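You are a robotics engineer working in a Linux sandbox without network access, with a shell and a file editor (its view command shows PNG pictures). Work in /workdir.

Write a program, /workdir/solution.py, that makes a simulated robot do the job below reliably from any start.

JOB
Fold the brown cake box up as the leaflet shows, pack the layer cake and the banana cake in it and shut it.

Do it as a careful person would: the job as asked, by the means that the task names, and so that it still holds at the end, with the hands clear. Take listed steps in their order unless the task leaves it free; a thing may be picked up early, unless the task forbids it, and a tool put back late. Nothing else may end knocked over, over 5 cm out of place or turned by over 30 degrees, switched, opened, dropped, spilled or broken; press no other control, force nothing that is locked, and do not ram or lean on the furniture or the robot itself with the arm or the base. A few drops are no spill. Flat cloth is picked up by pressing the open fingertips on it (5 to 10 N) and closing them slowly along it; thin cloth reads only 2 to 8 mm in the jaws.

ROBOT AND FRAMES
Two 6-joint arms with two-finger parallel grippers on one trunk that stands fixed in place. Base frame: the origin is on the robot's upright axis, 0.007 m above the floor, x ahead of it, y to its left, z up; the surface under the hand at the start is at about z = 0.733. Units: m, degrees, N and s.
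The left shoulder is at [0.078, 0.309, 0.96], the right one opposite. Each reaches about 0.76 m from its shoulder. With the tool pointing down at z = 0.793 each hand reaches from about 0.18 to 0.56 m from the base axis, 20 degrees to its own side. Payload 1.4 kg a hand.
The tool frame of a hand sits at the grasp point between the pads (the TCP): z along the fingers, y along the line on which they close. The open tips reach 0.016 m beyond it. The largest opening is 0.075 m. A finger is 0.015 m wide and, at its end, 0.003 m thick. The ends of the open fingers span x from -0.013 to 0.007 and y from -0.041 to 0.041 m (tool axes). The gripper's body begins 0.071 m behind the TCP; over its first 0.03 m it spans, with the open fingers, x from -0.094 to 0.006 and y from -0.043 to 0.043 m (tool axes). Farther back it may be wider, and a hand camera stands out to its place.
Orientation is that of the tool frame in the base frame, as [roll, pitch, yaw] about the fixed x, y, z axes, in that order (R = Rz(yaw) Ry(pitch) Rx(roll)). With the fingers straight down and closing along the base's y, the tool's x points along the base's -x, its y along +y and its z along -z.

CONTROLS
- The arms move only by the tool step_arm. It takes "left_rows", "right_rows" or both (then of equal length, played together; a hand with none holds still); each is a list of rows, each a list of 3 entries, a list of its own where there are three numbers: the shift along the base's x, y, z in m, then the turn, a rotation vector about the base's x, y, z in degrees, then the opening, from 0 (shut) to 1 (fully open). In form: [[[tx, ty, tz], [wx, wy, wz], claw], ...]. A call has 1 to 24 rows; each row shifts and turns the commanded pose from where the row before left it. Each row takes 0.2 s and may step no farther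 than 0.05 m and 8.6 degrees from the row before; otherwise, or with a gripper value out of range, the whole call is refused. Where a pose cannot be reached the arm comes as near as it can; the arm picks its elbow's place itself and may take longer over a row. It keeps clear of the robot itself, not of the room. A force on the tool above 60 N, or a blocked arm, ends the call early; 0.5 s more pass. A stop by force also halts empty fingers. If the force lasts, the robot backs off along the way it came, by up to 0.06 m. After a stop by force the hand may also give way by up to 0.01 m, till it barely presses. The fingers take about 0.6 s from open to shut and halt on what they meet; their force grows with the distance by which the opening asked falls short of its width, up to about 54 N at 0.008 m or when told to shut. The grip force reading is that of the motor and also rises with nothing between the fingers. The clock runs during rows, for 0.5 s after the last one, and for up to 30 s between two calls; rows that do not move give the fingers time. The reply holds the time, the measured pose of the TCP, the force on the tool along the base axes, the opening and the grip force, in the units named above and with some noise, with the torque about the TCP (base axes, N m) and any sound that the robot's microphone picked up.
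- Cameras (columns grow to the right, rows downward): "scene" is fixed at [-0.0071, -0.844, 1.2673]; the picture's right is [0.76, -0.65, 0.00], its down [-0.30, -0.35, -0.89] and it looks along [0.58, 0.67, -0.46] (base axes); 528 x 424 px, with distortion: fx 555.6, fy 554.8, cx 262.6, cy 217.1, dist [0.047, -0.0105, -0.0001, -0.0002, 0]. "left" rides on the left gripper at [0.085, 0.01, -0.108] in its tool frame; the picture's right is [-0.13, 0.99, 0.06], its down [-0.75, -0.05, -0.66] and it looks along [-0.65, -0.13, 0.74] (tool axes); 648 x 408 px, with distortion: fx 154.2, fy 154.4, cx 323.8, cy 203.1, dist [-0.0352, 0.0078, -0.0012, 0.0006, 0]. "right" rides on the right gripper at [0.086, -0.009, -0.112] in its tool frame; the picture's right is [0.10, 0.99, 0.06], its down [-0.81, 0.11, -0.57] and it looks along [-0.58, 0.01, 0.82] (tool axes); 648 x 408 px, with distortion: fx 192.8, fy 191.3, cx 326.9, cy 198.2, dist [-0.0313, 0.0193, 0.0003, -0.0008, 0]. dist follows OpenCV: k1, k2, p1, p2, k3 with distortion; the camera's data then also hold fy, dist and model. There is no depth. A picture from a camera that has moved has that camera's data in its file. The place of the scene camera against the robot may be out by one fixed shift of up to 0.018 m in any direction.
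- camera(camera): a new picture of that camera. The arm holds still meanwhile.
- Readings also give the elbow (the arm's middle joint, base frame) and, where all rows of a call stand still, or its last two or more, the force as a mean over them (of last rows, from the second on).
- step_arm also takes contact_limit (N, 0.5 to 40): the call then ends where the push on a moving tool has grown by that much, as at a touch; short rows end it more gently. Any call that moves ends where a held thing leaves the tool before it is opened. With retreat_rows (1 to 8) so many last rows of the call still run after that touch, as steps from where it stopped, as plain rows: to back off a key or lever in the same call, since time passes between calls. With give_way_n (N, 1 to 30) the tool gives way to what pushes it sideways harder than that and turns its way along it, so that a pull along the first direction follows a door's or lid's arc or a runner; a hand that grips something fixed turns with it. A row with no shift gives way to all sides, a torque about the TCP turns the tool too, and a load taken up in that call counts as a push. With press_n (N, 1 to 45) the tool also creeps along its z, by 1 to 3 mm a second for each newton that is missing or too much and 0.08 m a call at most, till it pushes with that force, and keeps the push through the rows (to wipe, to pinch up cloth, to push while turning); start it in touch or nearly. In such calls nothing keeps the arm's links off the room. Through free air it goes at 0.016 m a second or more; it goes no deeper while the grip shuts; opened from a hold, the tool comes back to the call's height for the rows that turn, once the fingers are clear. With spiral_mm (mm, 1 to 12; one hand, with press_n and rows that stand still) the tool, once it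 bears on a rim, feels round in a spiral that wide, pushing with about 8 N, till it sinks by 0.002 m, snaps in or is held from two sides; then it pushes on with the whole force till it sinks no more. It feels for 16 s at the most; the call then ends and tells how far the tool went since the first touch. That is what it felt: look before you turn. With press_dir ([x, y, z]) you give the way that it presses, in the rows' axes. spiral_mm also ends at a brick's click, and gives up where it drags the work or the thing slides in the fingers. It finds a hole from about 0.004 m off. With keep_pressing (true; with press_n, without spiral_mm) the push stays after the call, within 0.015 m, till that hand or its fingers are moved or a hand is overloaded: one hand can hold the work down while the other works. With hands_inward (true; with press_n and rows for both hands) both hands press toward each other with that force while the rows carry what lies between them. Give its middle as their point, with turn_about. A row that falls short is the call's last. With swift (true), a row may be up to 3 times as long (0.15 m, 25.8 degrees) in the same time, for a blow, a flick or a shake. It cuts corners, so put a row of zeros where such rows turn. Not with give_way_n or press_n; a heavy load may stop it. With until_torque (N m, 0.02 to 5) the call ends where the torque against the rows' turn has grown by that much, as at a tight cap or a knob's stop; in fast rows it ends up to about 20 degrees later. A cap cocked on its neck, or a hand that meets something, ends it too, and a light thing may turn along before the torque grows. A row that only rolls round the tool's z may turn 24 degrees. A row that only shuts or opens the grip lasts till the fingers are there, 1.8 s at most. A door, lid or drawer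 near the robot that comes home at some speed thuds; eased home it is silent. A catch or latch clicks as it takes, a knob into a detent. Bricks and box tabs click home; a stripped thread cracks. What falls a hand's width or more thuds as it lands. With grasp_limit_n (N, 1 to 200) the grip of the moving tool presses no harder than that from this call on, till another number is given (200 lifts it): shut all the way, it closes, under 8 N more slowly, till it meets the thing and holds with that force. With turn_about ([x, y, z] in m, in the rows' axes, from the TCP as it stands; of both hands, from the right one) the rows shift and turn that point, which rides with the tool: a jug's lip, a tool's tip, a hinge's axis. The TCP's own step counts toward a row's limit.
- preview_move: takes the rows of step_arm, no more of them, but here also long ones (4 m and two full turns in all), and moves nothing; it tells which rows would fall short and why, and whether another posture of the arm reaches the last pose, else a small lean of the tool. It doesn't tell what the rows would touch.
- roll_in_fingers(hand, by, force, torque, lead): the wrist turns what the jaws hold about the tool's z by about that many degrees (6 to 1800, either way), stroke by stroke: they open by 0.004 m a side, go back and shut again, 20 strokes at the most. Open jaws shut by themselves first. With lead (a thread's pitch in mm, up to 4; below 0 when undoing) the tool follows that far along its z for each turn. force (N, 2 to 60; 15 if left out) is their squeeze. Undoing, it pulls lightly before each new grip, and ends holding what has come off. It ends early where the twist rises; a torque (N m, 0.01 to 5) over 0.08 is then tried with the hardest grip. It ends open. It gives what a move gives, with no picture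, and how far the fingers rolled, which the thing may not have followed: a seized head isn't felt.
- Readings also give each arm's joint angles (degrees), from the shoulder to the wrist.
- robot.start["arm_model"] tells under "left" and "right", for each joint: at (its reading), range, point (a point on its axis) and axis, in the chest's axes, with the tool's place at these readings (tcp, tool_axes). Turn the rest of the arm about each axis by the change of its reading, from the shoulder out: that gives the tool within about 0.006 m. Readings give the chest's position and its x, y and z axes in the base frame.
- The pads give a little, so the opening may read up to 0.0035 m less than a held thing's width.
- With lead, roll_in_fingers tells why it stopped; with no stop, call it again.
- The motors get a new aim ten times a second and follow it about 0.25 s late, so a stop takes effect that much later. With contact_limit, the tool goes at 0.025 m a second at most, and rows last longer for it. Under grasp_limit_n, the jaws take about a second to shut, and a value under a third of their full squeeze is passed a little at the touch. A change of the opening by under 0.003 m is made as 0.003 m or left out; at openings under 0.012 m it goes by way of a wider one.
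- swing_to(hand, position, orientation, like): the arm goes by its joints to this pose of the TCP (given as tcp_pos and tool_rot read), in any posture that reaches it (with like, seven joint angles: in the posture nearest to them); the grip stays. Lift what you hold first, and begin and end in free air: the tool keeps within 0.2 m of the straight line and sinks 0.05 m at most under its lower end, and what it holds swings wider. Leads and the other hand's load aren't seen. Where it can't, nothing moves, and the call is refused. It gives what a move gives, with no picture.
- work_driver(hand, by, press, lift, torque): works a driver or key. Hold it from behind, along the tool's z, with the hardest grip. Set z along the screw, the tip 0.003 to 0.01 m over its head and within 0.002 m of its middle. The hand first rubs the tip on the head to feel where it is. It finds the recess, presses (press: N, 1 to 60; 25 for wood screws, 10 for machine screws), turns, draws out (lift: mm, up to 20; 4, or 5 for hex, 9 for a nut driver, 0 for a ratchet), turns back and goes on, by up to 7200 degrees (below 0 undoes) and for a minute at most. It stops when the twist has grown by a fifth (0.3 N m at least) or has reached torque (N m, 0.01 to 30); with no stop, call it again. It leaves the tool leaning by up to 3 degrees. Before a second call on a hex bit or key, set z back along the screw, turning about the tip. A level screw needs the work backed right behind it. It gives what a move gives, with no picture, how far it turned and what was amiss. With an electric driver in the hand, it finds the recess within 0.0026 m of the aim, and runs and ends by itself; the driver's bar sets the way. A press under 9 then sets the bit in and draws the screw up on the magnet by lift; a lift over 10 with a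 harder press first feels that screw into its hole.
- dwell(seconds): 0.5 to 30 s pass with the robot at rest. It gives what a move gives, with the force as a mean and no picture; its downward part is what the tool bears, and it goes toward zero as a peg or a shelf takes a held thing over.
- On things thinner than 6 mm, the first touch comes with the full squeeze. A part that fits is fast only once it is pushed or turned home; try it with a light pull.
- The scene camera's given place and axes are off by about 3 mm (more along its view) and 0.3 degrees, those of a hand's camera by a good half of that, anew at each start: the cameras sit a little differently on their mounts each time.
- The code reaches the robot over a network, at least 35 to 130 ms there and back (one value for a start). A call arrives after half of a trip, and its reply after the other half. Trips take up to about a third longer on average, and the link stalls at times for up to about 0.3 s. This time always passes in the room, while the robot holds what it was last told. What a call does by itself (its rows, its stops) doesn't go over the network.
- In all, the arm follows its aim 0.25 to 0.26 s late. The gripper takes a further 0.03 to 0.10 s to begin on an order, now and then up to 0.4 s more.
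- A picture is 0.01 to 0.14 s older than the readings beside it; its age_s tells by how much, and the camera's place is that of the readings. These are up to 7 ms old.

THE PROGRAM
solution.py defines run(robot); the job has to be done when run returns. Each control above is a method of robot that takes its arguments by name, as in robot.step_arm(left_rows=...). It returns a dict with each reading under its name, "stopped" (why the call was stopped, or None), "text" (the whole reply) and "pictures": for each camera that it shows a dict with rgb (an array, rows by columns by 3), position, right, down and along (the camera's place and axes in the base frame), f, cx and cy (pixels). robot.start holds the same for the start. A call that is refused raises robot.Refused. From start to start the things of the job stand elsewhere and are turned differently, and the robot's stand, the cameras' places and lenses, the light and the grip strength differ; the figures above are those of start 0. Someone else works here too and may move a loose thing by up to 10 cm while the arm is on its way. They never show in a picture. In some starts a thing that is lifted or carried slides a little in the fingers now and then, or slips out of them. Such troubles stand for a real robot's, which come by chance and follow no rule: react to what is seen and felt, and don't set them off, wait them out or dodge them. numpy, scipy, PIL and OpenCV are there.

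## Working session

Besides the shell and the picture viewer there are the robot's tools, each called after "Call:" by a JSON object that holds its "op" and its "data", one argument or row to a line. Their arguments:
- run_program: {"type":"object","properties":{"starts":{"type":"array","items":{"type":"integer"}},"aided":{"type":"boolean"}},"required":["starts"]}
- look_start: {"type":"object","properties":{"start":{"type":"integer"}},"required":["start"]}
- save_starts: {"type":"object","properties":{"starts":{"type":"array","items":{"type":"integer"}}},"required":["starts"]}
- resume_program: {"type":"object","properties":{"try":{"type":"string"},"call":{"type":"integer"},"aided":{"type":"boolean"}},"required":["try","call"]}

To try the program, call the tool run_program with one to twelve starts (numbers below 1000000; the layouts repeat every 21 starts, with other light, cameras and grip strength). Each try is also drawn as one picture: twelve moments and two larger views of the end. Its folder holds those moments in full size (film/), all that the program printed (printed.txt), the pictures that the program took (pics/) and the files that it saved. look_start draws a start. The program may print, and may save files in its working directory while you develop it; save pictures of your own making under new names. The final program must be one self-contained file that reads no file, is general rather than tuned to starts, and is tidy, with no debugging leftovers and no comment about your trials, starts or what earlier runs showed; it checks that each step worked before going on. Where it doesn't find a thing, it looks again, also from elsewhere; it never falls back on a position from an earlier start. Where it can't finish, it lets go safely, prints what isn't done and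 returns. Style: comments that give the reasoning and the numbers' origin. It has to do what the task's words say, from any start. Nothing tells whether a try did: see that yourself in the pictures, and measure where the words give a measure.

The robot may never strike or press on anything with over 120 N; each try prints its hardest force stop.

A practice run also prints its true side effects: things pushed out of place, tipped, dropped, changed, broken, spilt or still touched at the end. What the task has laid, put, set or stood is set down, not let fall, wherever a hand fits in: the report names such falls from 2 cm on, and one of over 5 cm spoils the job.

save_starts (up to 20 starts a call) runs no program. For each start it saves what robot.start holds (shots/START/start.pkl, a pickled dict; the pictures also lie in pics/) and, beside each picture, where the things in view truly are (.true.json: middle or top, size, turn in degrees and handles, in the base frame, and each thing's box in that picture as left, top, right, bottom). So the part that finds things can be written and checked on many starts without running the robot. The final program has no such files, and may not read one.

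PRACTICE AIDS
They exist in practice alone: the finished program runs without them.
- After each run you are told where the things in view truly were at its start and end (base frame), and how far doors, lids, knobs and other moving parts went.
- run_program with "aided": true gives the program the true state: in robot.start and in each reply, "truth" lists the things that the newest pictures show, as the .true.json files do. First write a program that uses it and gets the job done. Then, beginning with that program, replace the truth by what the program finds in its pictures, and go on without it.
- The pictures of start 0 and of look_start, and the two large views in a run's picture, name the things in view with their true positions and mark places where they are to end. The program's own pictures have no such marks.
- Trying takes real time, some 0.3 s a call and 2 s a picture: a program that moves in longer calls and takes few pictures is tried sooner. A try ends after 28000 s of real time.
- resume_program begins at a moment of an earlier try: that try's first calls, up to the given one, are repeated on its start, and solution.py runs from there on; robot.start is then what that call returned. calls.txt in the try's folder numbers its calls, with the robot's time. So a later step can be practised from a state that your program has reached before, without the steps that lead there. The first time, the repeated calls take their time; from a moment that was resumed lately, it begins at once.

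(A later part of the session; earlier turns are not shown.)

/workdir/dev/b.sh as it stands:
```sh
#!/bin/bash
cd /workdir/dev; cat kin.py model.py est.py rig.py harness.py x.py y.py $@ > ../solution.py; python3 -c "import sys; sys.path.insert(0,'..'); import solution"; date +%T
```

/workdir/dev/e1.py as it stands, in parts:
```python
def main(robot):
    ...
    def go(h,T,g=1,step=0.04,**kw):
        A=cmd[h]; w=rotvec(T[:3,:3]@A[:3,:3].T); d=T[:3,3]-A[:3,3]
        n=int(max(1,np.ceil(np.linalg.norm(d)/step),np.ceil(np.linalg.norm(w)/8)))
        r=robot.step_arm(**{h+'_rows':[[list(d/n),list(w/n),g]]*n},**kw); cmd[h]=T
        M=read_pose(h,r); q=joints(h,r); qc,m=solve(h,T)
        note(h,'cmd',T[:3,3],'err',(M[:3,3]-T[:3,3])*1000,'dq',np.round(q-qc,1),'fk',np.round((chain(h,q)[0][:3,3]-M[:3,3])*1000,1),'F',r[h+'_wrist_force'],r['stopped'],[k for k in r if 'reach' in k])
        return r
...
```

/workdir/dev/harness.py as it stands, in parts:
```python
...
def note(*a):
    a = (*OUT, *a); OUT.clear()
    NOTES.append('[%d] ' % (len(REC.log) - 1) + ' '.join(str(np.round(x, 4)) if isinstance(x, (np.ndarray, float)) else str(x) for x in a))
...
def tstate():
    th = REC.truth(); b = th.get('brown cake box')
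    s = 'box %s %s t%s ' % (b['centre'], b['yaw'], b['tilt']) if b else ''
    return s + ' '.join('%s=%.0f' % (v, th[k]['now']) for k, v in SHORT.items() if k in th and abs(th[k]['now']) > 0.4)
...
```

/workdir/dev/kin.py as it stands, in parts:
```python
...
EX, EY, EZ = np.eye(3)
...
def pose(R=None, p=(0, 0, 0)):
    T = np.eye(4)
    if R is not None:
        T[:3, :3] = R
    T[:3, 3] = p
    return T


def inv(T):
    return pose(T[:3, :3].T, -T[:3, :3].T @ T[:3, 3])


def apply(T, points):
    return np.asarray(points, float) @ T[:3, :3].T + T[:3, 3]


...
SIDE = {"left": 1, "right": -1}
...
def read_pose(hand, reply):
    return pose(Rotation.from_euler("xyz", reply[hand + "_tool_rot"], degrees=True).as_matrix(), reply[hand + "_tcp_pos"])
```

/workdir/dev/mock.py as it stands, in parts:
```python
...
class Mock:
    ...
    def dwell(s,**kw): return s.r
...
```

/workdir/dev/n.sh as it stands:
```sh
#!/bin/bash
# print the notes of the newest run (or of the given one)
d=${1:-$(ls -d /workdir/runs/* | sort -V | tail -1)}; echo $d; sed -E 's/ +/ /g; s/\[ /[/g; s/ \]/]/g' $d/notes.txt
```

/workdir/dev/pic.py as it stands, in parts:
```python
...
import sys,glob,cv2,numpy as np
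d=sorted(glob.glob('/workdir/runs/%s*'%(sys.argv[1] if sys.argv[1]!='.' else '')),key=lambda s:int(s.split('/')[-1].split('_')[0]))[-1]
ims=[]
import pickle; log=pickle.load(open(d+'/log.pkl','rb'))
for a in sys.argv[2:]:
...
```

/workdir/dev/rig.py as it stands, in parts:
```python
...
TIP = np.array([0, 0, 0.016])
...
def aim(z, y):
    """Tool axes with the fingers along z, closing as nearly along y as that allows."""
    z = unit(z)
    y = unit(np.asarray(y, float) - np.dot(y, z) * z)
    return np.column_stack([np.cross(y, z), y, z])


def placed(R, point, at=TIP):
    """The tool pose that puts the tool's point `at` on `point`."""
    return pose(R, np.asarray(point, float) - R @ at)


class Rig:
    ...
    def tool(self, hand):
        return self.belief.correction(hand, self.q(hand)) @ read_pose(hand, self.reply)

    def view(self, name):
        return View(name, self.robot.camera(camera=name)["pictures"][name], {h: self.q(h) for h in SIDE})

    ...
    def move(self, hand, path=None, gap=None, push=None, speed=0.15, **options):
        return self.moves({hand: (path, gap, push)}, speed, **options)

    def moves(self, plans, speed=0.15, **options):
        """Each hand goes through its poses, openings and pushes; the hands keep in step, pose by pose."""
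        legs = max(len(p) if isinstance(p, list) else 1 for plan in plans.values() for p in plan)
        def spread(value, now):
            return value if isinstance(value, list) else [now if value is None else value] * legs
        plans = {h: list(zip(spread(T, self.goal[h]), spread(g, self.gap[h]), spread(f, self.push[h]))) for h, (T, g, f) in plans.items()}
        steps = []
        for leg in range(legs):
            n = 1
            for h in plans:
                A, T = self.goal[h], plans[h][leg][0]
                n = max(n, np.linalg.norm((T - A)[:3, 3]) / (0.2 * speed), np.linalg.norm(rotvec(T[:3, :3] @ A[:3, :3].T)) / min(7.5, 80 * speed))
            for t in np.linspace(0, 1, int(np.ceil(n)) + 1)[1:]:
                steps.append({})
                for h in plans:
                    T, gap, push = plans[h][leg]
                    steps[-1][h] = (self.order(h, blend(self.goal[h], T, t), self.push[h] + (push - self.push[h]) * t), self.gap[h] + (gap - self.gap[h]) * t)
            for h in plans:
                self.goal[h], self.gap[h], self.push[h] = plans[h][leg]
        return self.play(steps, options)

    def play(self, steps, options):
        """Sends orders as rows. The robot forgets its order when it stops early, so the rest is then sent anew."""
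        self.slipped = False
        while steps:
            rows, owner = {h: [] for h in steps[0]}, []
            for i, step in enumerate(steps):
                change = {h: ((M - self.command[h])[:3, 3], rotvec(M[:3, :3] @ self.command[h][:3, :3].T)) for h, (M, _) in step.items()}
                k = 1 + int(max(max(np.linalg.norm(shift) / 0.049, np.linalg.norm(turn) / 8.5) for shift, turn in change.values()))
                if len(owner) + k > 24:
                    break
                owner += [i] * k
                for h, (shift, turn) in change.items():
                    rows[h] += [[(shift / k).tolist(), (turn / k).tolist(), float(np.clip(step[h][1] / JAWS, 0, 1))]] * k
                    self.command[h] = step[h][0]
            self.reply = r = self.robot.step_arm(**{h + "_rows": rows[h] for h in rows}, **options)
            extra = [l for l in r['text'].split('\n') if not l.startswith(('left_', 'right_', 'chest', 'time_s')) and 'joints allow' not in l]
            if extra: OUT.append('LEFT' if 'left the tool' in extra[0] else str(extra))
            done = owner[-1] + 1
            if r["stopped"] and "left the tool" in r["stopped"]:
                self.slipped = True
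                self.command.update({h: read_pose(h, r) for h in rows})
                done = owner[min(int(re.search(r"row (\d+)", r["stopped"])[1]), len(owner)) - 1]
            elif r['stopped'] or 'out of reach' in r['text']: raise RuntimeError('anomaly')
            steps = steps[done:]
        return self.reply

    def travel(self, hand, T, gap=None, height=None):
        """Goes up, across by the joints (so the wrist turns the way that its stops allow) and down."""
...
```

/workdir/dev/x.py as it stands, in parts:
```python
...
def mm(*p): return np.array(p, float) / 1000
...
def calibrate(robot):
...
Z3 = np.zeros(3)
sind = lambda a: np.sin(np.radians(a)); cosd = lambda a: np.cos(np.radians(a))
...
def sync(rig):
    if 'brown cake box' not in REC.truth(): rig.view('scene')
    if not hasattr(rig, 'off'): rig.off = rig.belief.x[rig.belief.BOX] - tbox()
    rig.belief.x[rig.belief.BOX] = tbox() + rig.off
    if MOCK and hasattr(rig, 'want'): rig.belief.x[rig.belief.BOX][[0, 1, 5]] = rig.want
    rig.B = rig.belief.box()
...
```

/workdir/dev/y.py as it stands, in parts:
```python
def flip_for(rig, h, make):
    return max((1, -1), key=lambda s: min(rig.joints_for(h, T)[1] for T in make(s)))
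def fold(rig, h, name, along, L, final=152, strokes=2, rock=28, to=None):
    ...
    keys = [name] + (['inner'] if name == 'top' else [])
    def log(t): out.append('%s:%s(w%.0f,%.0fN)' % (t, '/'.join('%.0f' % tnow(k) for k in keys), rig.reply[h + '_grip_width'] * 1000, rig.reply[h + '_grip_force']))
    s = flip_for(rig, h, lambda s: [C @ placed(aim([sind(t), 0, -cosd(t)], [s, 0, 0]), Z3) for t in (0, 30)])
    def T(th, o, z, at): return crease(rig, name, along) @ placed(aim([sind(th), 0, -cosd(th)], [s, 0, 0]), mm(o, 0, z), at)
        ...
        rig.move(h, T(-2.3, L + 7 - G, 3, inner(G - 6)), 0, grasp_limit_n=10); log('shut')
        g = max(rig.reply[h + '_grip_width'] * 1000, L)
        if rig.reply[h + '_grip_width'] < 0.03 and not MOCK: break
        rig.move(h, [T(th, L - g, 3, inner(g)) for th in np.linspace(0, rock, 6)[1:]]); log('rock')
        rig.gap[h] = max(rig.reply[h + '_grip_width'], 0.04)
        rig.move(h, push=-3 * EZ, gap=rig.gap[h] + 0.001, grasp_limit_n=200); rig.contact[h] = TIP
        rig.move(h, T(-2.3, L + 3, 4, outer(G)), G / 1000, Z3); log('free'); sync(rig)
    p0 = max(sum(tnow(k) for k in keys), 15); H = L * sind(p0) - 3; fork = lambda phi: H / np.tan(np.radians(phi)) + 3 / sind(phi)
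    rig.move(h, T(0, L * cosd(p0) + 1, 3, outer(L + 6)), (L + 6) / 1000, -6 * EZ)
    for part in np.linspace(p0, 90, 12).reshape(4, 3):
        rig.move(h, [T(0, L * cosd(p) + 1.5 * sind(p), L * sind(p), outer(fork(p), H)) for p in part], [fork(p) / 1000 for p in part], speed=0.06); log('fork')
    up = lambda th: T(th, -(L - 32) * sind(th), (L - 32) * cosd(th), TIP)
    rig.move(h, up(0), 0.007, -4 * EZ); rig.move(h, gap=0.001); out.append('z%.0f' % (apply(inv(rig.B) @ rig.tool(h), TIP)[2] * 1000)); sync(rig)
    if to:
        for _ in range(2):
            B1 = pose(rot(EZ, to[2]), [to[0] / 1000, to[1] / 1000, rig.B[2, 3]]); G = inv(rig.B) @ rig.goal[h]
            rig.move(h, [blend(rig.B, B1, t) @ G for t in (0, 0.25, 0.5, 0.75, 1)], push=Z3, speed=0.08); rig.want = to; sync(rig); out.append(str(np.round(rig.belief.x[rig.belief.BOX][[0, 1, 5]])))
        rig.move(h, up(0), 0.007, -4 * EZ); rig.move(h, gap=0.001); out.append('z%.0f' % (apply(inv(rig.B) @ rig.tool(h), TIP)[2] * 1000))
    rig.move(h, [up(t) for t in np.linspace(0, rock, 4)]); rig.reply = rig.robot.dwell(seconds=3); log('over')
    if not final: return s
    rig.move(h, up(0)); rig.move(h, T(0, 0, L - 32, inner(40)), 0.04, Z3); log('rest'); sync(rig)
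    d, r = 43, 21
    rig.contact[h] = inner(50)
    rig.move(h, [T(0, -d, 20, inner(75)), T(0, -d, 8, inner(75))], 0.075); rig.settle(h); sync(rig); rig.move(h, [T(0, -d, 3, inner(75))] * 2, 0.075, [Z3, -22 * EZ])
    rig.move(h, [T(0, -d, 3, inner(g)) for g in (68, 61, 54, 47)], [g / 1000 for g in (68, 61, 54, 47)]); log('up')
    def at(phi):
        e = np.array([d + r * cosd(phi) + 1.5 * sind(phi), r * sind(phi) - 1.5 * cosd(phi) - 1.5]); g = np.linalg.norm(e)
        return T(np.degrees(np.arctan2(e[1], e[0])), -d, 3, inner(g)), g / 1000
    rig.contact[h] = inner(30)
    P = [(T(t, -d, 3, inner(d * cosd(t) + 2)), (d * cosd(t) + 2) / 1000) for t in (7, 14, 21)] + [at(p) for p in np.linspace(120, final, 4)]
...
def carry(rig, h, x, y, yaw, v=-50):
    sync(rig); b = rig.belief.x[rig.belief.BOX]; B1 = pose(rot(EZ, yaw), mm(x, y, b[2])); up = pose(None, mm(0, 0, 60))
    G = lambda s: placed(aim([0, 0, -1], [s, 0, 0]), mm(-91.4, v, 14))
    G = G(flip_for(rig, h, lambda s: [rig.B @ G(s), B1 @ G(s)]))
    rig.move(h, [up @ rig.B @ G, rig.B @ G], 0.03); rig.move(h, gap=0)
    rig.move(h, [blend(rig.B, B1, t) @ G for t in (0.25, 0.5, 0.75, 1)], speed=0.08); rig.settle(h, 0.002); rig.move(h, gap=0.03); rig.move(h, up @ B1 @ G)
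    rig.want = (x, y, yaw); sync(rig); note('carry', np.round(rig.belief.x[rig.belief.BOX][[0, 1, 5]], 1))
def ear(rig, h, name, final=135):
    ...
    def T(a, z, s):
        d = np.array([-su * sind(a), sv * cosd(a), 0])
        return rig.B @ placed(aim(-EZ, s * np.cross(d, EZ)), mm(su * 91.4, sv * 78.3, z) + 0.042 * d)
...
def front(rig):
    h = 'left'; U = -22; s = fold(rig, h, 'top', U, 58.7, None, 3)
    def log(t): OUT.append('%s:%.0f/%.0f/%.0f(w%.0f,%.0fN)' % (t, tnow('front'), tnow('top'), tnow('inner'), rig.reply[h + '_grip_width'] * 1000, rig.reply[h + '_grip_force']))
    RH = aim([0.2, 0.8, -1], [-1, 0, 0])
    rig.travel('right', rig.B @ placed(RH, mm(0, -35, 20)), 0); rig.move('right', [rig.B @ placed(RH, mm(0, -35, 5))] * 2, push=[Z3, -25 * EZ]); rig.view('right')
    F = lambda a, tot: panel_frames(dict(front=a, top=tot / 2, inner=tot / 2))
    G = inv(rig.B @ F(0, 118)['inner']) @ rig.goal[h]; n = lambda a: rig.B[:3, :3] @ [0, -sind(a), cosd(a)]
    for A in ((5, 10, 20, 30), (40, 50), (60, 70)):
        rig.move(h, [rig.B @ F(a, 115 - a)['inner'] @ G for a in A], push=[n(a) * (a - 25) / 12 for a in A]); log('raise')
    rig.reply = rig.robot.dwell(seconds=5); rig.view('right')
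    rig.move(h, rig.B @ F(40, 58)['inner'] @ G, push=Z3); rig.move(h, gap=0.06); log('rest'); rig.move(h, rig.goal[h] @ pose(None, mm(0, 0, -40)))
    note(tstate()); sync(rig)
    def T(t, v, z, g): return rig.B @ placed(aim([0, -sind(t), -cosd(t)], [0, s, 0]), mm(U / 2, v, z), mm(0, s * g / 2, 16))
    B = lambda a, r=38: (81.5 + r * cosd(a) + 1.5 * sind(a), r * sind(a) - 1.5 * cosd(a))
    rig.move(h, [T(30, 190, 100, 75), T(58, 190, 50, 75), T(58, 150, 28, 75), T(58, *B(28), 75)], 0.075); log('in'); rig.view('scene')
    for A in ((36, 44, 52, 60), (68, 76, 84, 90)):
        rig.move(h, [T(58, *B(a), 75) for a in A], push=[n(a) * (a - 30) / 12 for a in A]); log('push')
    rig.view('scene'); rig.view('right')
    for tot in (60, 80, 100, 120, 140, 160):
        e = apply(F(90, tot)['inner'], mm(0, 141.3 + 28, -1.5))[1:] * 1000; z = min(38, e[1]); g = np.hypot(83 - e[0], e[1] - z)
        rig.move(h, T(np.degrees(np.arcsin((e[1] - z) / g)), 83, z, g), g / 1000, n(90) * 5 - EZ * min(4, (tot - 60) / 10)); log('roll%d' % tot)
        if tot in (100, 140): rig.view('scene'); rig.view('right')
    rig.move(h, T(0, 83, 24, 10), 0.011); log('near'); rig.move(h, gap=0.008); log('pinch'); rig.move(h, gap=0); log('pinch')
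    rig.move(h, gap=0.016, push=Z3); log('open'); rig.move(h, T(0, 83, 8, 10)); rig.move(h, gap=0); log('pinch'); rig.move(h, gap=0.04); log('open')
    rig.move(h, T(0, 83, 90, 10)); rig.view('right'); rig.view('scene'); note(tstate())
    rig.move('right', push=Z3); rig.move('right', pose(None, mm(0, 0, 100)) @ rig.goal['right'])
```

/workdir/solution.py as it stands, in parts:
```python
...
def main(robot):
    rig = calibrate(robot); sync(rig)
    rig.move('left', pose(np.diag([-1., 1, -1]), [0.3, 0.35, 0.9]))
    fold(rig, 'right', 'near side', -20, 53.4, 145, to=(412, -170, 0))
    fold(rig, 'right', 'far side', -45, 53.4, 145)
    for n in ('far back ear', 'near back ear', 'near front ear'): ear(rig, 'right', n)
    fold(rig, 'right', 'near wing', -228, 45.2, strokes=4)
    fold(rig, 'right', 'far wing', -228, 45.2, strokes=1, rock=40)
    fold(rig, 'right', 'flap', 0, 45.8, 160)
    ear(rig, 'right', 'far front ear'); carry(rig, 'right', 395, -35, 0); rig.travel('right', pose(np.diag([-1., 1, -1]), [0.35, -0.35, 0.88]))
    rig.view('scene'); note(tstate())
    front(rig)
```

Call:
{"op": "run_program", "data": {
  "starts": [5],
  "aided": true
}}

```text
start 5: the program ran to its end; ended at 242 s after 135 calls; force stops 0; side effects: none; picture: runs/020_start5/film.png
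truly, at the start (base frame, m): brown cake box middle [0.488, -0.129, 0.746], turned 174.0 degrees; layer cake middle [0.45, 0.303, 0.759], turned 161.0 degrees; brown cake box inside top [0.487, -0.131, 0.747], turned 174.0 degrees; banana cake middle [0.654, 0.12, 0.759], turned 58.0 degrees; brown cake box right side middle [0.37, -0.117, 0.746], turned to 0.0 degrees (shut 90.0, open 0.0); brown cake box right back ear middle [0.36, -0.225, 0.746], turned to 0.0 degrees (shut 90.0, open 0.0); brown cake box right front ear middle [0.381, -0.01, 0.746], turned to -0.0 degrees (shut 90.0, open 0.0); brown cake box right lid wing middle [0.36, -0.332, 0.746], turned to 0.0 degrees (shut 90.0, open 0.0); brown cake box back wall middle [0.477, -0.237, 0.746], turned to -0.0 degrees (shut 90.0, open 0.0); brown cake box front wall middle [0.498, -0.021, 0.746], turned to -0.0 degrees (shut 90.0, open 0.0); brown cake box lid middle [0.467, -0.339, 0.746], turned to 0.0 degrees (shut 90.0, open 0.0); brown cake box wall top middle [0.501, 0.008, 0.746], turned to -0.0 degrees (shut 90.0, open 0.0); brown cake box inner wall middle [0.504, 0.038, 0.746], turned to -0.0 degrees (shut 90.0, open 0.0); brown cake box left side middle [0.605, -0.141, 0.746], turned to 0.0 degrees (shut 90.0, open 0.0); brown cake box left back ear middle [0.594, -0.248, 0.746], turned to 0.0 degrees (shut 90.0, open 0.0); brown cake box lid flap middle [0.457, -0.437, 0.746], turned to 0.0 degrees (shut 90.0, open 0.0)
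truly, at the end (base frame, m): brown cake box middle [0.387, -0.187, 0.746], turned 162.0 degrees; layer cake middle [0.45, 0.303, 0.759], turned 161.0 degrees; brown cake box inside top [0.386, -0.189, 0.747], turned 162.0 degrees; banana cake middle [0.654, 0.12, 0.759], turned 58.0 degrees; brown cake box right lid wing middle [0.219, -0.359, 0.746], turned to 0.0 degrees (shut 90.0, open 0.0); brown cake box lid middle [0.322, -0.388, 0.746], turned to 0.0 degrees (shut 90.0, open 0.0); brown cake box right back ear middle [0.295, -0.248, 0.777], turned to 75.0 degrees (shut 90.0, open 0.0); brown cake box lid flap middle [0.292, -0.482, 0.746], turned to 0.1 degrees (shut 90.0, open 0.0); brown cake box back wall middle [0.354, -0.29, 0.746], turned to -0.0 degrees (shut 90.0, open 0.0); brown cake box left back ear middle [0.424, -0.289, 0.776], turned to 76.7 degrees (shut 90.0, open 0.0); brown cake box left lid wing middle [0.423, -0.424, 0.746], turned to 0.1 degrees (shut 90.0, open 0.0); brown cake box right side middle [0.295, -0.158, 0.772], turned to 79.7 degrees (shut 90.0, open 0.0); brown cake box left side middle [0.477, -0.216, 0.772], turned to 82.1 degrees (shut 90.0, open 0.0); brown cake box right front ear middle [0.347, -0.077, 0.776], turned to 59.1 degrees (shut 90.0, open 0.0); brown cake box front wall middle [0.42, -0.084, 0.746], turned to 0.5 degrees (shut 90.0, open 0.0); brown cake box wall top middle [0.429, -0.056, 0.746], turned to -0.0 degrees (shut 90.0, open 0.0)
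truly, parts that move: brown cake box right side turns from 90 (shut) to 0 (open) degrees: 0 at the start, 0 to 134.7 on the way, 79.7 at the end; brown cake box right back ear turns from 90 (shut) to 0 (open) degrees: 0 at the start, -1.2 to 128.4 on the way, 75 at the end; brown cake box right front ear turns from 90 (shut) to 0 (open) degrees: -0 at the start, -1.2 to 112.2 on the way, 59.1 at the end; brown cake box right lid wing turns from 90 (shut) to 0 (open) degrees: 0 at the start, 0 to 0 on the way, 0 at the end; brown cake box back wall turns from 90 (shut) to 0 (open) degrees: -0 at the start, -0.5 to 0.3 on the way, -0 at the end; brown cake box front wall turns from 90 (shut) to 0 (open) degrees: -0 at the start, -0 to 0.7 on the way, 0.5 at the end; brown cake box lid turns from 90 (shut) to 0 (open) degrees: 0 at the start, -0.4 to 0.1 on the way, 0 at the end; brown cake box wall top turns from 90 (shut) to 0 (open) degrees: -0 at the start, -0 to -0 on the way, -0 at the end
[135] ["right hand out of reach, approached as far as the arm can: row 22 (row 22: the arm would meet the robot's body; short by 0.007 m and 0.0 degrees)", 'stops so far: 1', "stopped in row 22 (right hand): the arm was blocked (arm near the robot's body); the commanded pose is now the measured one"] EXC RuntimeError('anomaly') play:426 < moves:402 < move:381 < travel:440 < fold:595 < main:681
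```

```bash
cd /workdir/dev; ./n.sh
```

```text
/workdir/runs/020_start5
[27] 190/208 89/91 218/240 169/184 71/90 85/98 195/203 144/149 180/189 131/147 169/189 175/184
[27] box [478.4 -125.4 749.9 0. -0. -5.4] true [488. -129. 746. 0. 0. -5.7]
[71] shut:0(w70,20N) rock:40(w66,8N) free:14(w73,0N) shut:14(w67,9N) rock:53(w61,7N) free:24(w73,0N) fork:33(w32,8N) LEFT fork:53(w16,9N) fork:64(w11,17N) LEFT fork:83(w4,6N) z31 [441. -159. 2.] [417. -174. 0.] z28 over:115(w2,40N) rest:58(w40,0N) up:79(w47,0N) fold:128(w29,1N) held:135(w24,3N) rest:79(w60,0N) near side box [0.432, -0.178, 0.746] 180.0 t0 RS=79 RFE=-1 RBE=-1 LBE=1
[110] shut:0(w69,20N) rock:40(w66,8N) free:14(w73,0N) shut:14(w69,7N) rock:54(w62,10N) free:25(w75,0N) fork:35(w33,8N) LEFT fork:54(w16,10N) fork:71(w9,22N) LEFT fork:84(w4,6N) z29 over:106(w8,8N) rest:59(w40,0N) up:85(w47,0N) fold:138(w30,3N) held:139(w28,2N) rest:83(w60,0N) far side box [0.423, -0.178, 0.746] -180.0 t0 RS=78 LS=83 RFE=-1 RBE=-1
[118] far back ear at 131.7 box [0.428, -0.171, 0.746] 178.0 t0 RS=78 LS=83 RBE=-1 LBE=77
[126] near back ear at 128.4 box [0.422, -0.159, 0.746] -176.0 t0 RS=80 LS=82 RFE=-1 RBE=75 LBE=77 FW=0
[134] near front ear at 112.2 box [0.387, -0.187, 0.746] 162.0 t0 RS=80 LS=82 RFE=59 RBE=75 LBE=77 FW=0
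[135] ["right hand out of reach, approached as far as the arm can: row 22 (row 22: the arm would meet the robot's body; short by 0.007 m and 0.0 degrees)", 'stops so far: 1', "stopped in row 22 (right hand): the arm was blocked (arm near the robot's body); the commanded pose is now the measured one"] EXC RuntimeError('anomaly') play:426 < moves:402 < move:381 < travel:440 < fold:595 < main:681
```

```bash
cd /workdir/dev; cat >> y.py <<'E'
D = np.diag([-1., 1, -1])
def hold(rig, h, u, v, F=15):
    R = aim([0.2, -0.6 * SIDE[h], -1], [-SIDE[h] * -1, 0, 0]); sync(rig)
    rig.travel(h, rig.B @ placed(R, mm(u, v, 20)), 0); rig.move(h, [rig.B @ placed(R, mm(u, v, 5))] * 2, push=[Z3, -F * EZ])
def away(rig, h):
    rig.move(h, push=Z3); rig.travel(h, pose(D, [0.33, 0.33 * SIDE[h], 0.9]))
E
cat > e7.py <<'E'
def main(robot):
    rig = calibrate(robot); sync(rig); away(rig, 'left'); P = (400, -25, 0)
    fold(rig, 'right', 'near side', -50, 53.4, 148, to=P)
    carry(rig, 'right', *P)
    fold(rig, 'right', 'far side', -55, 53.4, 148)
    hold(rig, 'left', -20, 175)
    for n in ('far back ear', 'near back ear'): ear(rig, 'right', n)
    hold(rig, 'right', 0, -200); rig.move('left', push=Z3)
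    for n in ('far front ear', 'near front ear'): ear(rig, 'left', n)
    away(rig, 'right')
    front(rig)
    away(rig, 'left')
    fold(rig, 'right', 'near wing', -228, 45.2, strokes=4)
    fold(rig, 'right', 'far wing', -228, 45.2, strokes=1, rock=40)
    fold(rig, 'right', 'flap', 0, 45.8, 160)
    rig.view('scene'); note(tstate())
    pickle.dump({k: v for k, v in vars(rig).items() if k not in ('robot', 'belief')} | dict(x=rig.belief.x, cov=rig.belief.cov), open('rig.pkl', 'wb'))
E
./b.sh e7.py; python3 mock.py 5
```

```text
09:06:32
[70] EXC RuntimeError('MARGIN right [ 29.  76.  14.  91.   0. -57.]') order:375 < moves:399 < move:381 < travel:440 < fold:595 < main:685
mock done 71
```

```bash
cd /workdir/dev; python3 - <<'E'
s=open('e7.py').read()
s=s.replace("to=P)\n    carry(rig, 'right', *P)\n","to=(412, -170, 0))\n").replace("    hold(rig, 'left', -20","    carry(rig, 'right', *P)\n    hold(rig, 'left', -20")
open('e7.py','w').write(s)
E
./b.sh e7.py; python3 mock.py 5
```

```text
09:06:40
mock done 312
```

Call:
{"op": "run_program", "data": {
  "starts": [5],
  "aided": true
}}

```text
start 5: the program ran to its end; ended at 190 s after 121 calls; force stops 0; side effects: none; picture: runs/021_start5/film.png
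truly, at the start (base frame, m): brown cake box middle [0.488, -0.129, 0.746], turned 174.0 degrees; layer cake middle [0.45, 0.303, 0.759], turned 161.0 degrees; brown cake box inside top [0.487, -0.131, 0.747], turned 174.0 degrees; banana cake middle [0.654, 0.12, 0.759], turned 58.0 degrees; brown cake box right side middle [0.37, -0.117, 0.746], turned to 0.0 degrees (shut 90.0, open 0.0); brown cake box right back ear middle [0.36, -0.225, 0.746], turned to 0.0 degrees (shut 90.0, open 0.0); brown cake box right front ear middle [0.381, -0.01, 0.746], turned to -0.0 degrees (shut 90.0, open 0.0); brown cake box right lid wing middle [0.36, -0.332, 0.746], turned to 0.0 degrees (shut 90.0, open 0.0); brown cake box back wall middle [0.477, -0.237, 0.746], turned to -0.0 degrees (shut 90.0, open 0.0); brown cake box front wall middle [0.498, -0.021, 0.746], turned to -0.0 degrees (shut 90.0, open 0.0); brown cake box lid middle [0.467, -0.339, 0.746], turned to 0.0 degrees (shut 90.0, open 0.0); brown cake box wall top middle [0.501, 0.008, 0.746], turned to -0.0 degrees (shut 90.0, open 0.0); brown cake box inner wall middle [0.504, 0.038, 0.746], turned to -0.0 degrees (shut 90.0, open 0.0); brown cake box left side middle [0.605, -0.141, 0.746], turned to 0.0 degrees (shut 90.0, open 0.0); brown cake box left back ear middle [0.594, -0.248, 0.746], turned to 0.0 degrees (shut 90.0, open 0.0); brown cake box lid flap middle [0.457, -0.437, 0.746], turned to 0.0 degrees (shut 90.0, open 0.0)
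truly, at the end (base frame, m): brown cake box middle [0.413, -0.13, 0.746], turned 177.0 degrees; layer cake middle [0.45, 0.303, 0.759], turned 161.0 degrees; brown cake box inside top [0.413, -0.131, 0.747], turned 177.0 degrees; banana cake middle [0.654, 0.12, 0.759], turned 58.0 degrees; brown cake box right side middle [0.3, -0.124, 0.762], turned to 36.5 degrees (shut 90.0, open 0.0); brown cake box right front ear middle [0.305, -0.017, 0.761], turned to -0.0 degrees (shut 90.0, open 0.0); brown cake box inner wall middle [0.421, 0.038, 0.746], turned to 0.0 degrees (shut 90.0, open 0.0); brown cake box wall top middle [0.42, 0.008, 0.746], turned to 0.0 degrees (shut 90.0, open 0.0); brown cake box front wall middle [0.418, -0.021, 0.746], turned to 0.0 degrees (shut 90.0, open 0.0); brown cake box right back ear middle [0.295, -0.231, 0.761], turned to 0.0 degrees (shut 90.0, open 0.0); brown cake box left front ear middle [0.514, -0.027, 0.772], turned to -1.1 degrees (shut 90.0, open 0.0); brown cake box back wall middle [0.407, -0.238, 0.746], turned to -0.0 degrees (shut 90.0, open 0.0); brown cake box left side middle [0.508, -0.134, 0.772], turned to 81.8 degrees (shut 90.0, open 0.0); brown cake box left back ear middle [0.503, -0.242, 0.772], turned to -1.1 degrees (shut 90.0, open 0.0); brown cake box right lid wing middle [0.295, -0.339, 0.746], turned to 0.1 degrees (shut 90.0, open 0.0); brown cake box lid middle [0.402, -0.341, 0.746], turned to 0.0 degrees (shut 90.0, open 0.0)
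truly, parts that move: brown cake box right side turns from 90 (shut) to 0 (open) degrees: 0 at the start, 0 to 94.6 on the way, 36.5 at the end; brown cake box right back ear turns from 90 (shut) to 0 (open) degrees: 0 at the start, 0 to 0 on the way, 0 at the end; brown cake box right front ear turns from 90 (shut) to 0 (open) degrees: -0 at the start, -0 to -0 on the way, -0 at the end; brown cake box right lid wing turns from 90 (shut) to 0 (open) degrees: 0 at the start, 0 to 0.1 on the way, 0.1 at the end; brown cake box back wall turns from 90 (shut) to 0 (open) degrees: -0 at the start, -0 to 1.6 on the way, -0 at the end; brown cake box front wall turns from 90 (shut) to 0 (open) degrees: -0 at the start, -0 to 0.1 on the way, 0 at the end; brown cake box lid turns from 90 (shut) to 0 (open) degrees: 0 at the start, -0.2 to 0 on the way, 0 at the end; brown cake box wall top turns from 90 (shut) to 0 (open) degrees: -0 at the start, -0 to -0 on the way, 0 at the end
[121] ['left hand out of reach, approached as far as the arm can: row 15 (row 15: the arm would meet the other arm; short by 0.021 m and 6.0 degrees)'] EXC RuntimeError('anomaly') play:426 < moves:402 < move:381 < travel:440 < hold:678 < main:686
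```

```bash
cd /workdir/dev; ./n.sh | tail -n +4
```

```text
[72] shut:0(w69,7N) rock:39(w65,12N) free:15(w75,0N) shut:15(w66,8N) rock:53(w60,10N) free:24(w75,0N) fork:34(w32,6N) LEFT fork:53(w16,9N) LEFT fork:65(w10,6N) fork:83(w4,6N) z37 [445. -149. 3.] [419. -167. 1.] z31 over:79(w8,30N) rest:43(w40,0N) up:50(w48,6N) fold:95(w28,0N) held:88(w24,0N) rest:48(w60,0N) near side box [0.461, -0.173, 0.746] 179.0 t0 RS=48 LBE=1
[113] shut:0(w64,16N) rock:35(w61,8N) free:12(w75,0N) shut:12(w71,8N) rock:54(w64,10N) free:25(w75,0N) fork:34(w32,5N) LEFT fork:54(w16,10N) fork:63(w12,16N) LEFT fork:85(w4,6N) z28 over:106(w7,7N) rest:59(w40,0N) up:86(w47,2N) fold:138(w29,2N) held:139(w25,2N) rest:82(w60,0N) far side box [0.449, -0.174, 0.746] 180.0 t0 RS=47 LS=82 LFE=-1 LBE=-1
[120] carry [403.2 -126.2 -2.6]
[121] ['left hand out of reach, approached as far as the arm can: row 15 (row 15: the arm would meet the other arm; short by 0.021 m and 6.0 degrees)'] EXC RuntimeError('anomaly') play:426 < moves:402 < move:381 < travel:440 < hold:678 < main:686
```

```bash
cd /workdir/dev; cat > lg.py <<'E'
"""lg.py RUN hand a b key..."""
import sys,glob,pickle,numpy as np
d=sorted(glob.glob('/workdir/runs/%s*'%(sys.argv[1] if sys.argv[1]!='.' else '')),key=lambda s:int(s.split('/')[-1].split('_')[0]))[-1]
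log=pickle.load(open(d+'/log.pkl','rb')); h=sys.argv[2]
for i in range(int(sys.argv[3]),min(len(log),int(sys.argv[4]))):
    n,k,r=log[i]
    if h+'_grip_width' not in r: continue
    t={x['name'].replace('brown cake box ',''):x for x in r.get('truth',[])}; rows=k.get(h+'_rows')
    print(i,n[:2],rows and '%d g%.1f'%(len(rows),rows[-1][2]*75),'w%.1f %.0fN'%(r[h+'_grip_width']*1e3,r[h+'_grip_force']),*np.round(np.array(r[h+'_tcp_pos'])*1e3).astype(int),'F',*np.round(r[h+'_wrist_force']).astype(int),
      '|',*[t[x]['now'] if x in t else '-' for x in sys.argv[5:]],*([*np.round(np.array(t['brown cake box']['centre'])*1e3).astype(int),t['brown cake box']['tilt']] if 'brown cake box' in t else []),'STOP' if r['stopped'] else '')
E
python3 lg.py . right 52 64 'right side'; python3 lg.py . right 93 103 'left side'
```

```text
52 st 1 g1.0 w5.1 52N 407 -168 800 F -1 -1 14 | 67.1 525 -130 746 0 
53 st 9 g1.0 w2.2 52N 346 -210 804 F 5 4 9 | 75.4 455 -153 748 2 
54 st 5 g1.0 w2.2 52N 316 -223 804 F 6 2 8 | 74.4 429 -171 748 2 
55 st 3 g7.0 w8.2 30N 309 -229 796 F -7 -2 15 | 51.1 431 -174 746 0 
56 st 1 g1.0 w8.2 30N 309 -229 796 F -6 0 15 | 51.1 431 -174 746 0 
57 st 7 g1.0 w8.2 30N 335 -229 802 F -6 -3 13 | 79.1 431 -174 746 0 
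58 dw None w8.2 30N 335 -229 802 F -3 0 13 | 79.1 431 -174 746 0 
59 st 4 g1.0 w8.0 29N 310 -229 796 F -2 4 15 | 52.4 431 -174 746 0 
60 st 1 g40.0 w39.9 0N 309 -225 782 F 1 0 0 | 42.9 433 -174 746 0 
61 st 2 g75.0 w75.0 0N 341 -223 770 F 0 0 2 | 41.9 437 -174 746 0 
62 st 1 g75.0 w75.0 0N 342 -225 770 F -1 1 -1 | 41.8 438 -175 746 0 
63 st 1 g75.0 w75.0 0N 343 -225 770 F -3 0 0 | 41.8 439 -175 746 0 
93 st 1 g17.6 w16.2 10N 563 -230 784 F -6 -1 8 | 53.8 450 -174 746 0 
94 st 3 g9.4 w11.9 16N 557 -229 789 F 7 2 6 | 63.4 450 -174 746 0 
95 st 3 g3.0 w3.9 5N 542 -229 796 F 1 1 1 | 84.7 450 -174 746 0 STOP
96 st 1 g3.0 w4.1 6N 542 -228 793 F 6 0 8 | 84.7 449 -174 746 0 
97 st 1 g7.0 w7.1 6N 543 -229 791 F 2 1 9 | 76.5 444 -174 746 0 
98 st 1 g1.0 w7.3 6N 543 -229 791 F 3 1 8 | 76.4 444 -174 746 0 
99 st 7 g1.0 w7.5 8N 519 -228 791 F 0 1 11 | 105.4 444 -174 746 0 
100 dw None w7.3 7N 518 -228 791 F -1 1 10 | 105.9 445 -174 746 0 
101 st 4 g1.0 w2.2 43N 537 -230 791 F -7 -3 6 | 92.3 451 -174 746 0 
102 st 1 g40.0 w40.1 0N 548 -231 777 F 11 3 -1 | 59.3 449 -174 746 0 
```

```bash
cd /workdir/dev; python3 - <<'E'
s=open('y.py').read()
a=s.index("    rig.move(h, T(0, L * cosd(p0) + 1, 3"); b=s.index("    d, r = 43, 21")
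s=s[:a]+'''    rig.move(h, T(0, L * cosd(p0) + 1, 3, outer(L + 6)), (L + 6) / 1000, -6 * EZ)
    part = np.linspace(p0, 90, 12)
    rig.move(h, [T(0, L * cosd(p) + 1.5 * sind(p), L * sind(p), outer(fork(p), H)) for p in part], [fork(p) / 1000 for p in part[:-1]] + [0], [-(7 - p / 20) * EZ for p in part], speed=0.06); log('fork')
    sync(rig); z = apply(inv(rig.B) @ rig.tool(h), TIP)[2] * 1000; out.append('z%.0f' % z)
    up = lambda th: T(th, -z * sind(th), z * cosd(th), TIP)
    rig.move(h, [up(t) for t in np.linspace(0, rock, 4)]); rig.reply = rig.robot.dwell(seconds=3); log('over')
    if not final: return s
    rig.move(h, up(0)); rig.move(h, T(0, 0, z, inner(40)), 0.04, Z3); log('rest'); sync(rig)
    if to:
        carry(rig, h, *to, v=along); rig.travel(h, T(0, -43, 20, inner(75)), 0.075, 0.07)
'''+s[b:]
s=s.replace("rig.move(h, [up @ rig.B @ G, rig.B @ G], 0.03); rig.move(h, gap=0)","rig.travel(h, rig.B @ G, 0.07, 0.08); rig.move(h, gap=0); G = pose(None, mm(0, 0, 3)) @ G")
s=s.replace("rig.move(h, gap=0.03); rig.move(h, up @ B1 @ G)","rig.move(h, gap=0.07); rig.move(h, up @ B1 @ G)")
s=s.replace("G = G(flip_for(rig, h, lambda s: [rig.B @ G(s), B1 @ G(s)]))","G = G(flip_for(rig, h, lambda s: [rig.B @ G(s), B1 @ G(s)]))")
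open('y.py','w').write(s)
s=open('e7.py').read()
s=s.replace("    hold(rig, 'left', -20","    away(rig, 'right'); hold(rig, 'left', -20").replace("'near side', -50","'near side', -30")
open('e7.py','w').write(s)
E
./b.sh e7.py; python3 mock.py 5
```

```text
09:11:21
[162] shut:-0/-0(w0,0N) rock:-0/-0(w0,0N) free:-0/-0(w75,0N) shut:-0/-0(w0,0N) rock:-0/-0(w0,0N) free:-0/-0(w75,0N) shut:-0/-0(w0,0N) rock:-0/-0(w0,0N) free:-0/-0(w75,0N) fork:-0/-0(w0,0N) z41 over:-0/-0(w0,0N) raise:-0/-0/-0(w0,0N) raise:-0/-0/-0(w0,0N) EXC RuntimeError('MARGIN left [-40.  61.  43.  90. -15. -44.]') order:375 < moves:399 < move:381 < front:654 < main:688
mock done 163
```

```bash
cd /workdir/dev; sed -i 's/F(a, 115 - a)/F(a, 115 - 1.25 * a)/' y.py; ./b.sh e7.py; python3 mock.py 5 | cut -c1-30,250-
```

```text
09:11:28
mock done 286
```

Call:
{"op": "run_program", "data": {
  "starts": [5],
  "aided": true
}}

```text
start 5: the program ran to its end; ended at 131 s after 92 calls; force stops 1, the hardest at 60 N; side effects: order box is still touched; picture: runs/022_start5/film.png
truly, at the start (base frame, m): brown cake box middle [0.488, -0.129, 0.746], turned 174.0 degrees; layer cake middle [0.45, 0.303, 0.759], turned 161.0 degrees; brown cake box inside top [0.487, -0.131, 0.747], turned 174.0 degrees; banana cake middle [0.654, 0.12, 0.759], turned 58.0 degrees; brown cake box right side middle [0.37, -0.117, 0.746], turned to 0.0 degrees (shut 90.0, open 0.0); brown cake box right back ear middle [0.36, -0.225, 0.746], turned to 0.0 degrees (shut 90.0, open 0.0); brown cake box right front ear middle [0.381, -0.01, 0.746], turned to -0.0 degrees (shut 90.0, open 0.0); brown cake box right lid wing middle [0.36, -0.332, 0.746], turned to 0.0 degrees (shut 90.0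, open 0.0); brown cake box back wall middle [0.477, -0.237, 0.746], turned to -0.0 degrees (shut 90.0, open 0.0); brown cake box front wall middle [0.498, -0.021, 0.746], turned to -0.0 degrees (shut 90.0, open 0.0); brown cake box lid middle [0.467, -0.339, 0.746], turned to 0.0 degrees (shut 90.0, open 0.0); brown cake box wall top middle [0.501, 0.008, 0.746], turned to -0.0 degrees (shut 90.0, open 0.0); brown cake box inner wall middle [0.504, 0.038, 0.746], turned to -0.0 degrees (shut 90.0, open 0.0); brown cake box left side middle [0.605, -0.141, 0.746], turned to 0.0 degrees (shut 90.0, open 0.0); brown cake box left back ear middle [0.594, -0.248, 0.746], turned to 0.0 degrees (shut 90.0, open 0.0); brown cake box lid flap middle [0.457, -0.437, 0.746], turned to 0.0 degrees (shut 90.0, open 0.0)
truly, at the end (base frame, m): brown cake box middle [0.415, -0.174, 0.746], turned 180.0 degrees; layer cake middle [0.45, 0.303, 0.759], turned 161.0 degrees; brown cake box inside top [0.415, -0.176, 0.747], turned 180.0 degrees; banana cake middle [0.654, 0.12, 0.759], turned 58.0 degrees; brown cake box left side middle [0.531, -0.174, 0.756], turned to 23.0 degrees (shut 90.0, open 0.0); brown cake box left back ear middle [0.531, -0.282, 0.756], turned to 0.3 degrees (shut 90.0, open 0.0); brown cake box back wall middle [0.415, -0.282, 0.746], turned to 0.0 degrees (shut 90.0, open 0.0); brown cake box left front ear middle [0.532, -0.067, 0.756], turned to 0.0 degrees (shut 90.0, open 0.0); brown cake box left lid wing middle [0.522, -0.389, 0.746], turned to 0.3 degrees (shut 90.0, open 0.0); brown cake box lid middle [0.414, -0.385, 0.746], turned to -0.0 degrees (shut 90.0, open 0.0); brown cake box front wall middle [0.416, -0.066, 0.746], turned to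 0.0 degrees (shut 90.0, open 0.0); brown cake box right side middle [0.319, -0.174, 0.772], turned to 78.6 degrees (shut 90.0, open 0.0); brown cake box right back ear middle [0.318, -0.281, 0.772], turned to -1.0 degrees (shut 90.0, open 0.0); brown cake box wall top middle [0.416, -0.036, 0.746], turned to -0.0 degrees (shut 90.0, open 0.0); brown cake box inner wall middle [0.416, -0.006, 0.746], turned to -0.0 degrees (shut 90.0, open 0.0); brown cake box right front ear middle [0.319, -0.066, 0.772], turned to -1.0 degrees (shut 90.0, open 0.0)
truly, parts that move: brown cake box right side turns from 90 (shut) to 0 (open) degrees: 0 at the start, 0 to 134.3 on the way, 78.6 at the end; brown cake box right back ear turns from 90 (shut) to 0 (open) degrees: 0 at the start, -1 to 0 on the way, -1 at the end; brown cake box right front ear turns from 90 (shut) to 0 (open) degrees: -0 at the start, -1 to -0 on the way, -1 at the end; brown cake box right lid wing turns from 90 (shut) to 0 (open) degrees: 0 at the start, 0 to 0 on the way, 0 at the end; brown cake box back wall turns from 90 (shut) to 0 (open) degrees: -0 at the start, -0 to 0.4 on the way, 0 at the end; brown cake box front wall turns from 90 (shut) to 0 (open) degrees: -0 at the start, -0 to 0.1 on the way, 0 at the end; brown cake box lid turns from 90 (shut) to 0 (open) degrees: 0 at the start, 0 to 0 on the way, -0 at the end; brown cake box wall top turns from 90 (shut) to 0 (open) degrees: -0 at the start, -0 to -0 on the way, -0 at the end
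[92] shut:0(w71,10N) rock:40(w66,8N) free:15(w73,0N) shut:15(w69,8N) rock:56(w62,12N) free:24(w73,0N) ['stops so far: 1, the hardest at 60 N', 'stopped in row 1 (right hand): the force on the tool passed its limit at 60 N (the readings are from after the stop); the commanded pose is now the measured one'] EXC RuntimeError('anomaly') play:426 < moves:402 < move:381 < fold:607 < main:681
```

```bash
cd /workdir/dev; ./n.sh | tail -n +4
```

```text
[61] shut:0(w67,20N) rock:38(w64,9N) free:13(w75,0N) shut:13(w66,1N) rock:50(w60,6N) free:22(w75,0N) fork:72(w7,10N) z34 over:114(w2,52N) rest:64(w40,0N) carry [415. -171.6 0.]
[74] up:79(w47,0N) fold:131(w28,0N) held:134(w25,2N) rest:79(w60,0N) near side box [0.423, -0.174, 0.746] 180.0 t0 RS=79 RFE=-1 RBE=-1
[92] shut:0(w71,10N) rock:40(w66,8N) free:15(w73,0N) shut:15(w69,8N) rock:56(w62,12N) free:24(w73,0N) ['stops so far: 1, the hardest at 60 N', 'stopped in row 1 (right hand): the force on the tool passed its limit at 60 N (the readings are from after the stop); the commanded pose is now the measured one'] EXC RuntimeError('anomaly') play:426 < moves:402 < move:381 < fold:607 < main:681
```

```bash
cd /workdir/dev; python3 lg.py . right 76 93 'left side'; python3 - <<'E'
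import pickle,numpy as np
log=pickle.load(open('/workdir/runs/022_start5/log.pkl','rb'))
print(np.round(log[92][1]['right_rows'][0][0],4),np.round(log[92][1]['right_rows'][0][1],1),log[92][2]['right_joint angles'])
E
```

```text
76 st 4 g75.0 w74.6 0N 533 -228 778 F -1 0 0 | 0.2 423 -174 746 0 
77 st 1 g75.0 w74.6 0N 529 -229 770 F -10 -3 0 | 0.2 423 -174 746 0 
78 st 1 g75.0 w74.6 0N 531 -229 770 F 2 0 0 | 0.2 423 -174 746 0 
79 st 1 g75.0 w74.6 0N 531 -228 771 F 6 2 0 | 0.2 423 -174 746 0 
80 st 1 g75.0 w74.6 0N 529 -229 769 F 1 1 0 | 0.2 423 -174 746 0 
82 st 3 g75.0 w74.3 0N 528 -228 758 F -1 0 22 | 0.2 423 -174 746 0 
83 st 1 g0.0 w70.9 10N 529 -229 759 F 1 1 24 | 0.2 423 -174 746 0 
84 st 6 g0.0 w66.5 8N 509 -228 772 F 4 2 23 | 39.6 423 -174 746 0 
85 st 3 g67.5 w67.5 0N 516 -228 780 F 2 1 2 | 15.1 420 -174 746 0 
86 st 5 g75.0 w73.4 0N 530 -230 769 F -10 -1 2 | 15.1 419 -174 746 0 
87 st 3 g75.0 w73.4 0N 526 -229 759 F 0 0 23 | 15.1 419 -174 746 0 
88 st 1 g0.0 w69.0 8N 525 -229 758 F -3 -1 22 | 15.0 420 -174 746 0 
89 st 6 g0.0 w61.9 12N 503 -229 771 F 2 0 24 | 55.5 420 -174 746 0 
90 st 3 g62.9 w63.1 1N 512 -230 779 F 3 1 2 | 44.6 417 -174 746 0 
91 st 5 g75.0 w72.9 0N 525 -230 769 F -9 -2 1 | 23.8 416 -174 746 0 
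92 st 1 g59.4 w58.8 0N 524 -229 764 F -1 -1 1 | 23.0 415 -174 746 0 STOP
[-0.0144  0.0022 -0.0222] [0.9 0.6 0.2] [14.2, 59.8, 0.0, 64.8, 56.0, 91.0, -71.4]
```

```bash
cd /workdir/dev; python3 - <<'E'
s=open('rig.py').read()
s=s.replace("/ min(7.5, 80 * speed))","/ min(7.5, 80 * speed),\n                        np.linalg.norm(plans[h][leg][2] - self.push[h]) / 2.5)")
s=s.replace('''if r["stopped"] and "left the tool" in r["stopped"]:''','''self.troubles = getattr(self, 'troubles', 0) + bool(r['stopped'] and "left the tool" not in r["stopped"])
            if r["stopped"] and ("left the tool" in r["stopped"] or "force on" in r["stopped"]) and self.troubles < 5:''')
open('rig.py','w').write(s)
E
./b.sh e7.py; python3 mock.py 5 | cut -c1-30,250-
```

```text
09:15:11
mock done 286
```

Call:
{"op": "run_program", "data": {
  "starts": [5],
  "aided": true
}}

```text
start 5: the program ran to its end; ended at 389 s after 214 calls; force stops 0; side effects: order box is still touched; order box inner is still touched; picture: runs/023_start5/film.png
truly, at the start (base frame, m): brown cake box middle [0.488, -0.129, 0.746], turned 174.0 degrees; layer cake middle [0.45, 0.303, 0.759], turned 161.0 degrees; brown cake box inside top [0.487, -0.131, 0.747], turned 174.0 degrees; banana cake middle [0.654, 0.12, 0.759], turned 58.0 degrees; brown cake box right side middle [0.37, -0.117, 0.746], turned to 0.0 degrees (shut 90.0, open 0.0); brown cake box right back ear middle [0.36, -0.225, 0.746], turned to 0.0 degrees (shut 90.0, open 0.0); brown cake box right front ear middle [0.381, -0.01, 0.746], turned to -0.0 degrees (shut 90.0, open 0.0); brown cake box right lid wing middle [0.36, -0.332, 0.746], turned to 0.0 degrees (shut 90.0, open 0.0); brown cake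 box back wall middle [0.477, -0.237, 0.746], turned to -0.0 degrees (shut 90.0, open 0.0); brown cake box front wall middle [0.498, -0.021, 0.746], turned to -0.0 degrees (shut 90.0, open 0.0); brown cake box lid middle [0.467, -0.339, 0.746], turned to 0.0 degrees (shut 90.0, open 0.0); brown cake box wall top middle [0.501, 0.008, 0.746], turned to -0.0 degrees (shut 90.0, open 0.0); brown cake box inner wall middle [0.504, 0.038, 0.746], turned to -0.0 degrees (shut 90.0, open 0.0); brown cake box left side middle [0.605, -0.141, 0.746], turned to 0.0 degrees (shut 90.0, open 0.0); brown cake box left back ear middle [0.594, -0.248, 0.746], turned to 0.0 degrees (shut 90.0, open 0.0); brown cake box lid flap middle [0.457, -0.437, 0.746], turned to 0.0 degrees (shut 90.0, open 0.0)
truly, at the end (base frame, m): brown cake box middle [0.412, -0.071, 0.746], turned 178.0 degrees; layer cake middle [0.45, 0.303, 0.759], turned 161.0 degrees; brown cake box inside top [0.412, -0.072, 0.747], turned 178.0 degrees; banana cake middle [0.654, 0.12, 0.759], turned 58.0 degrees; brown cake box wall top middle [0.414, 0.005, 0.801], turned to 31.7 degrees (shut 90.0, open 0.0); brown cake box inner wall middle [0.413, -0.022, 0.811], turned to 39.6 degrees (shut 90.0, open 0.0); brown cake box front wall middle [0.414, 0.009, 0.772], turned to 94.1 degrees (shut 90.0, open 0.0); brown cake box right front ear middle [0.344, -0.002, 0.777], turned to 114.1 degrees (shut 90.0, open 0.0); brown cake box back wall middle [0.408, -0.179, 0.746], turned to 0.0 degrees (shut 90.0, open 0.0); brown cake box right back ear middle [0.34, -0.152, 0.777], turned to 78.3 degrees (shut 90.0, open 0.0); brown cake box right side middle [0.315, -0.067, 0.772], turned to 79.2 degrees (shut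 90.0, open 0.0); brown cake box left side middle [0.529, -0.075, 0.751], turned to 11.1 degrees (shut 90.0, open 0.0); brown cake box left back ear middle [0.525, -0.182, 0.751], turned to 0.4 degrees (shut 90.0, open 0.0); brown cake box left front ear middle [0.533, 0.033, 0.751], turned to 0.0 degrees (shut 90.0, open 0.0); brown cake box lid middle [0.404, -0.282, 0.746], turned to -0.0 degrees (shut 90.0, open 0.0); brown cake box right lid wing middle [0.296, -0.281, 0.746], turned to 0.0 degrees (shut 90.0, open 0.0)
truly, parts that move: brown cake box right side turns from 90 (shut) to 0 (open) degrees: 0 at the start, 0 to 131.7 on the way, 79.2 at the end; brown cake box right back ear turns from 90 (shut) to 0 (open) degrees: 0 at the start, -0.4 to 134.8 on the way, 78.3 at the end; brown cake box right front ear turns from 90 (shut) to 0 (open) degrees: -0 at the start, -0.4 to 133.8 on the way, 114.1 at the end; brown cake box right lid wing turns from 90 (shut) to 0 (open) degrees: 0 at the start, 0 to 0 on the way, 0 at the end; brown cake box back wall turns from 90 (shut) to 0 (open) degrees: -0 at the start, -0.4 to 1.3 on the way, 0 at the end; brown cake box front wall turns from 90 (shut) to 0 (open) degrees: -0 at the start, -0.1 to 96 on the way, 94.1 at the end; brown cake box lid turns from 90 (shut) to 0 (open) degrees: 0 at the start, 0 to 0.3 on the way, -0 at the end; brown cake box wall top turns from 90 (shut) to 0 (open) degrees: -0 at the start, -0 to 40.3 on the way, 31.7 at the end
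[214] in:26/21/31(w75,0N) push:44/21/31(w75,0N) push:85/21/31(w75,0N) roll60:93/21/32(w46,1N) roll80:96/27/39(w43,0N) roll100:96/28/42(w38,0N) roll120:96/29/44(w34,0N) roll140:96/30/46(w26,0N) roll160:95/32/47(w18,0N) near:95/35/45(w12,1N) pinch:95/36/44(w8,2N) pinch:95/38/43(w0,40N) open:90/39/46(w16,0N) pinch:94/39/46(w0,40N) ["left hand out of reach, approached as far as the arm can: row 1 (row 1: the arm can't take that pose from this posture; short by 0.0 m and 5.0 degrees)"] EXC RuntimeError('anomaly') play:428 < moves:403 < move:381 < front:671 < main:690
```

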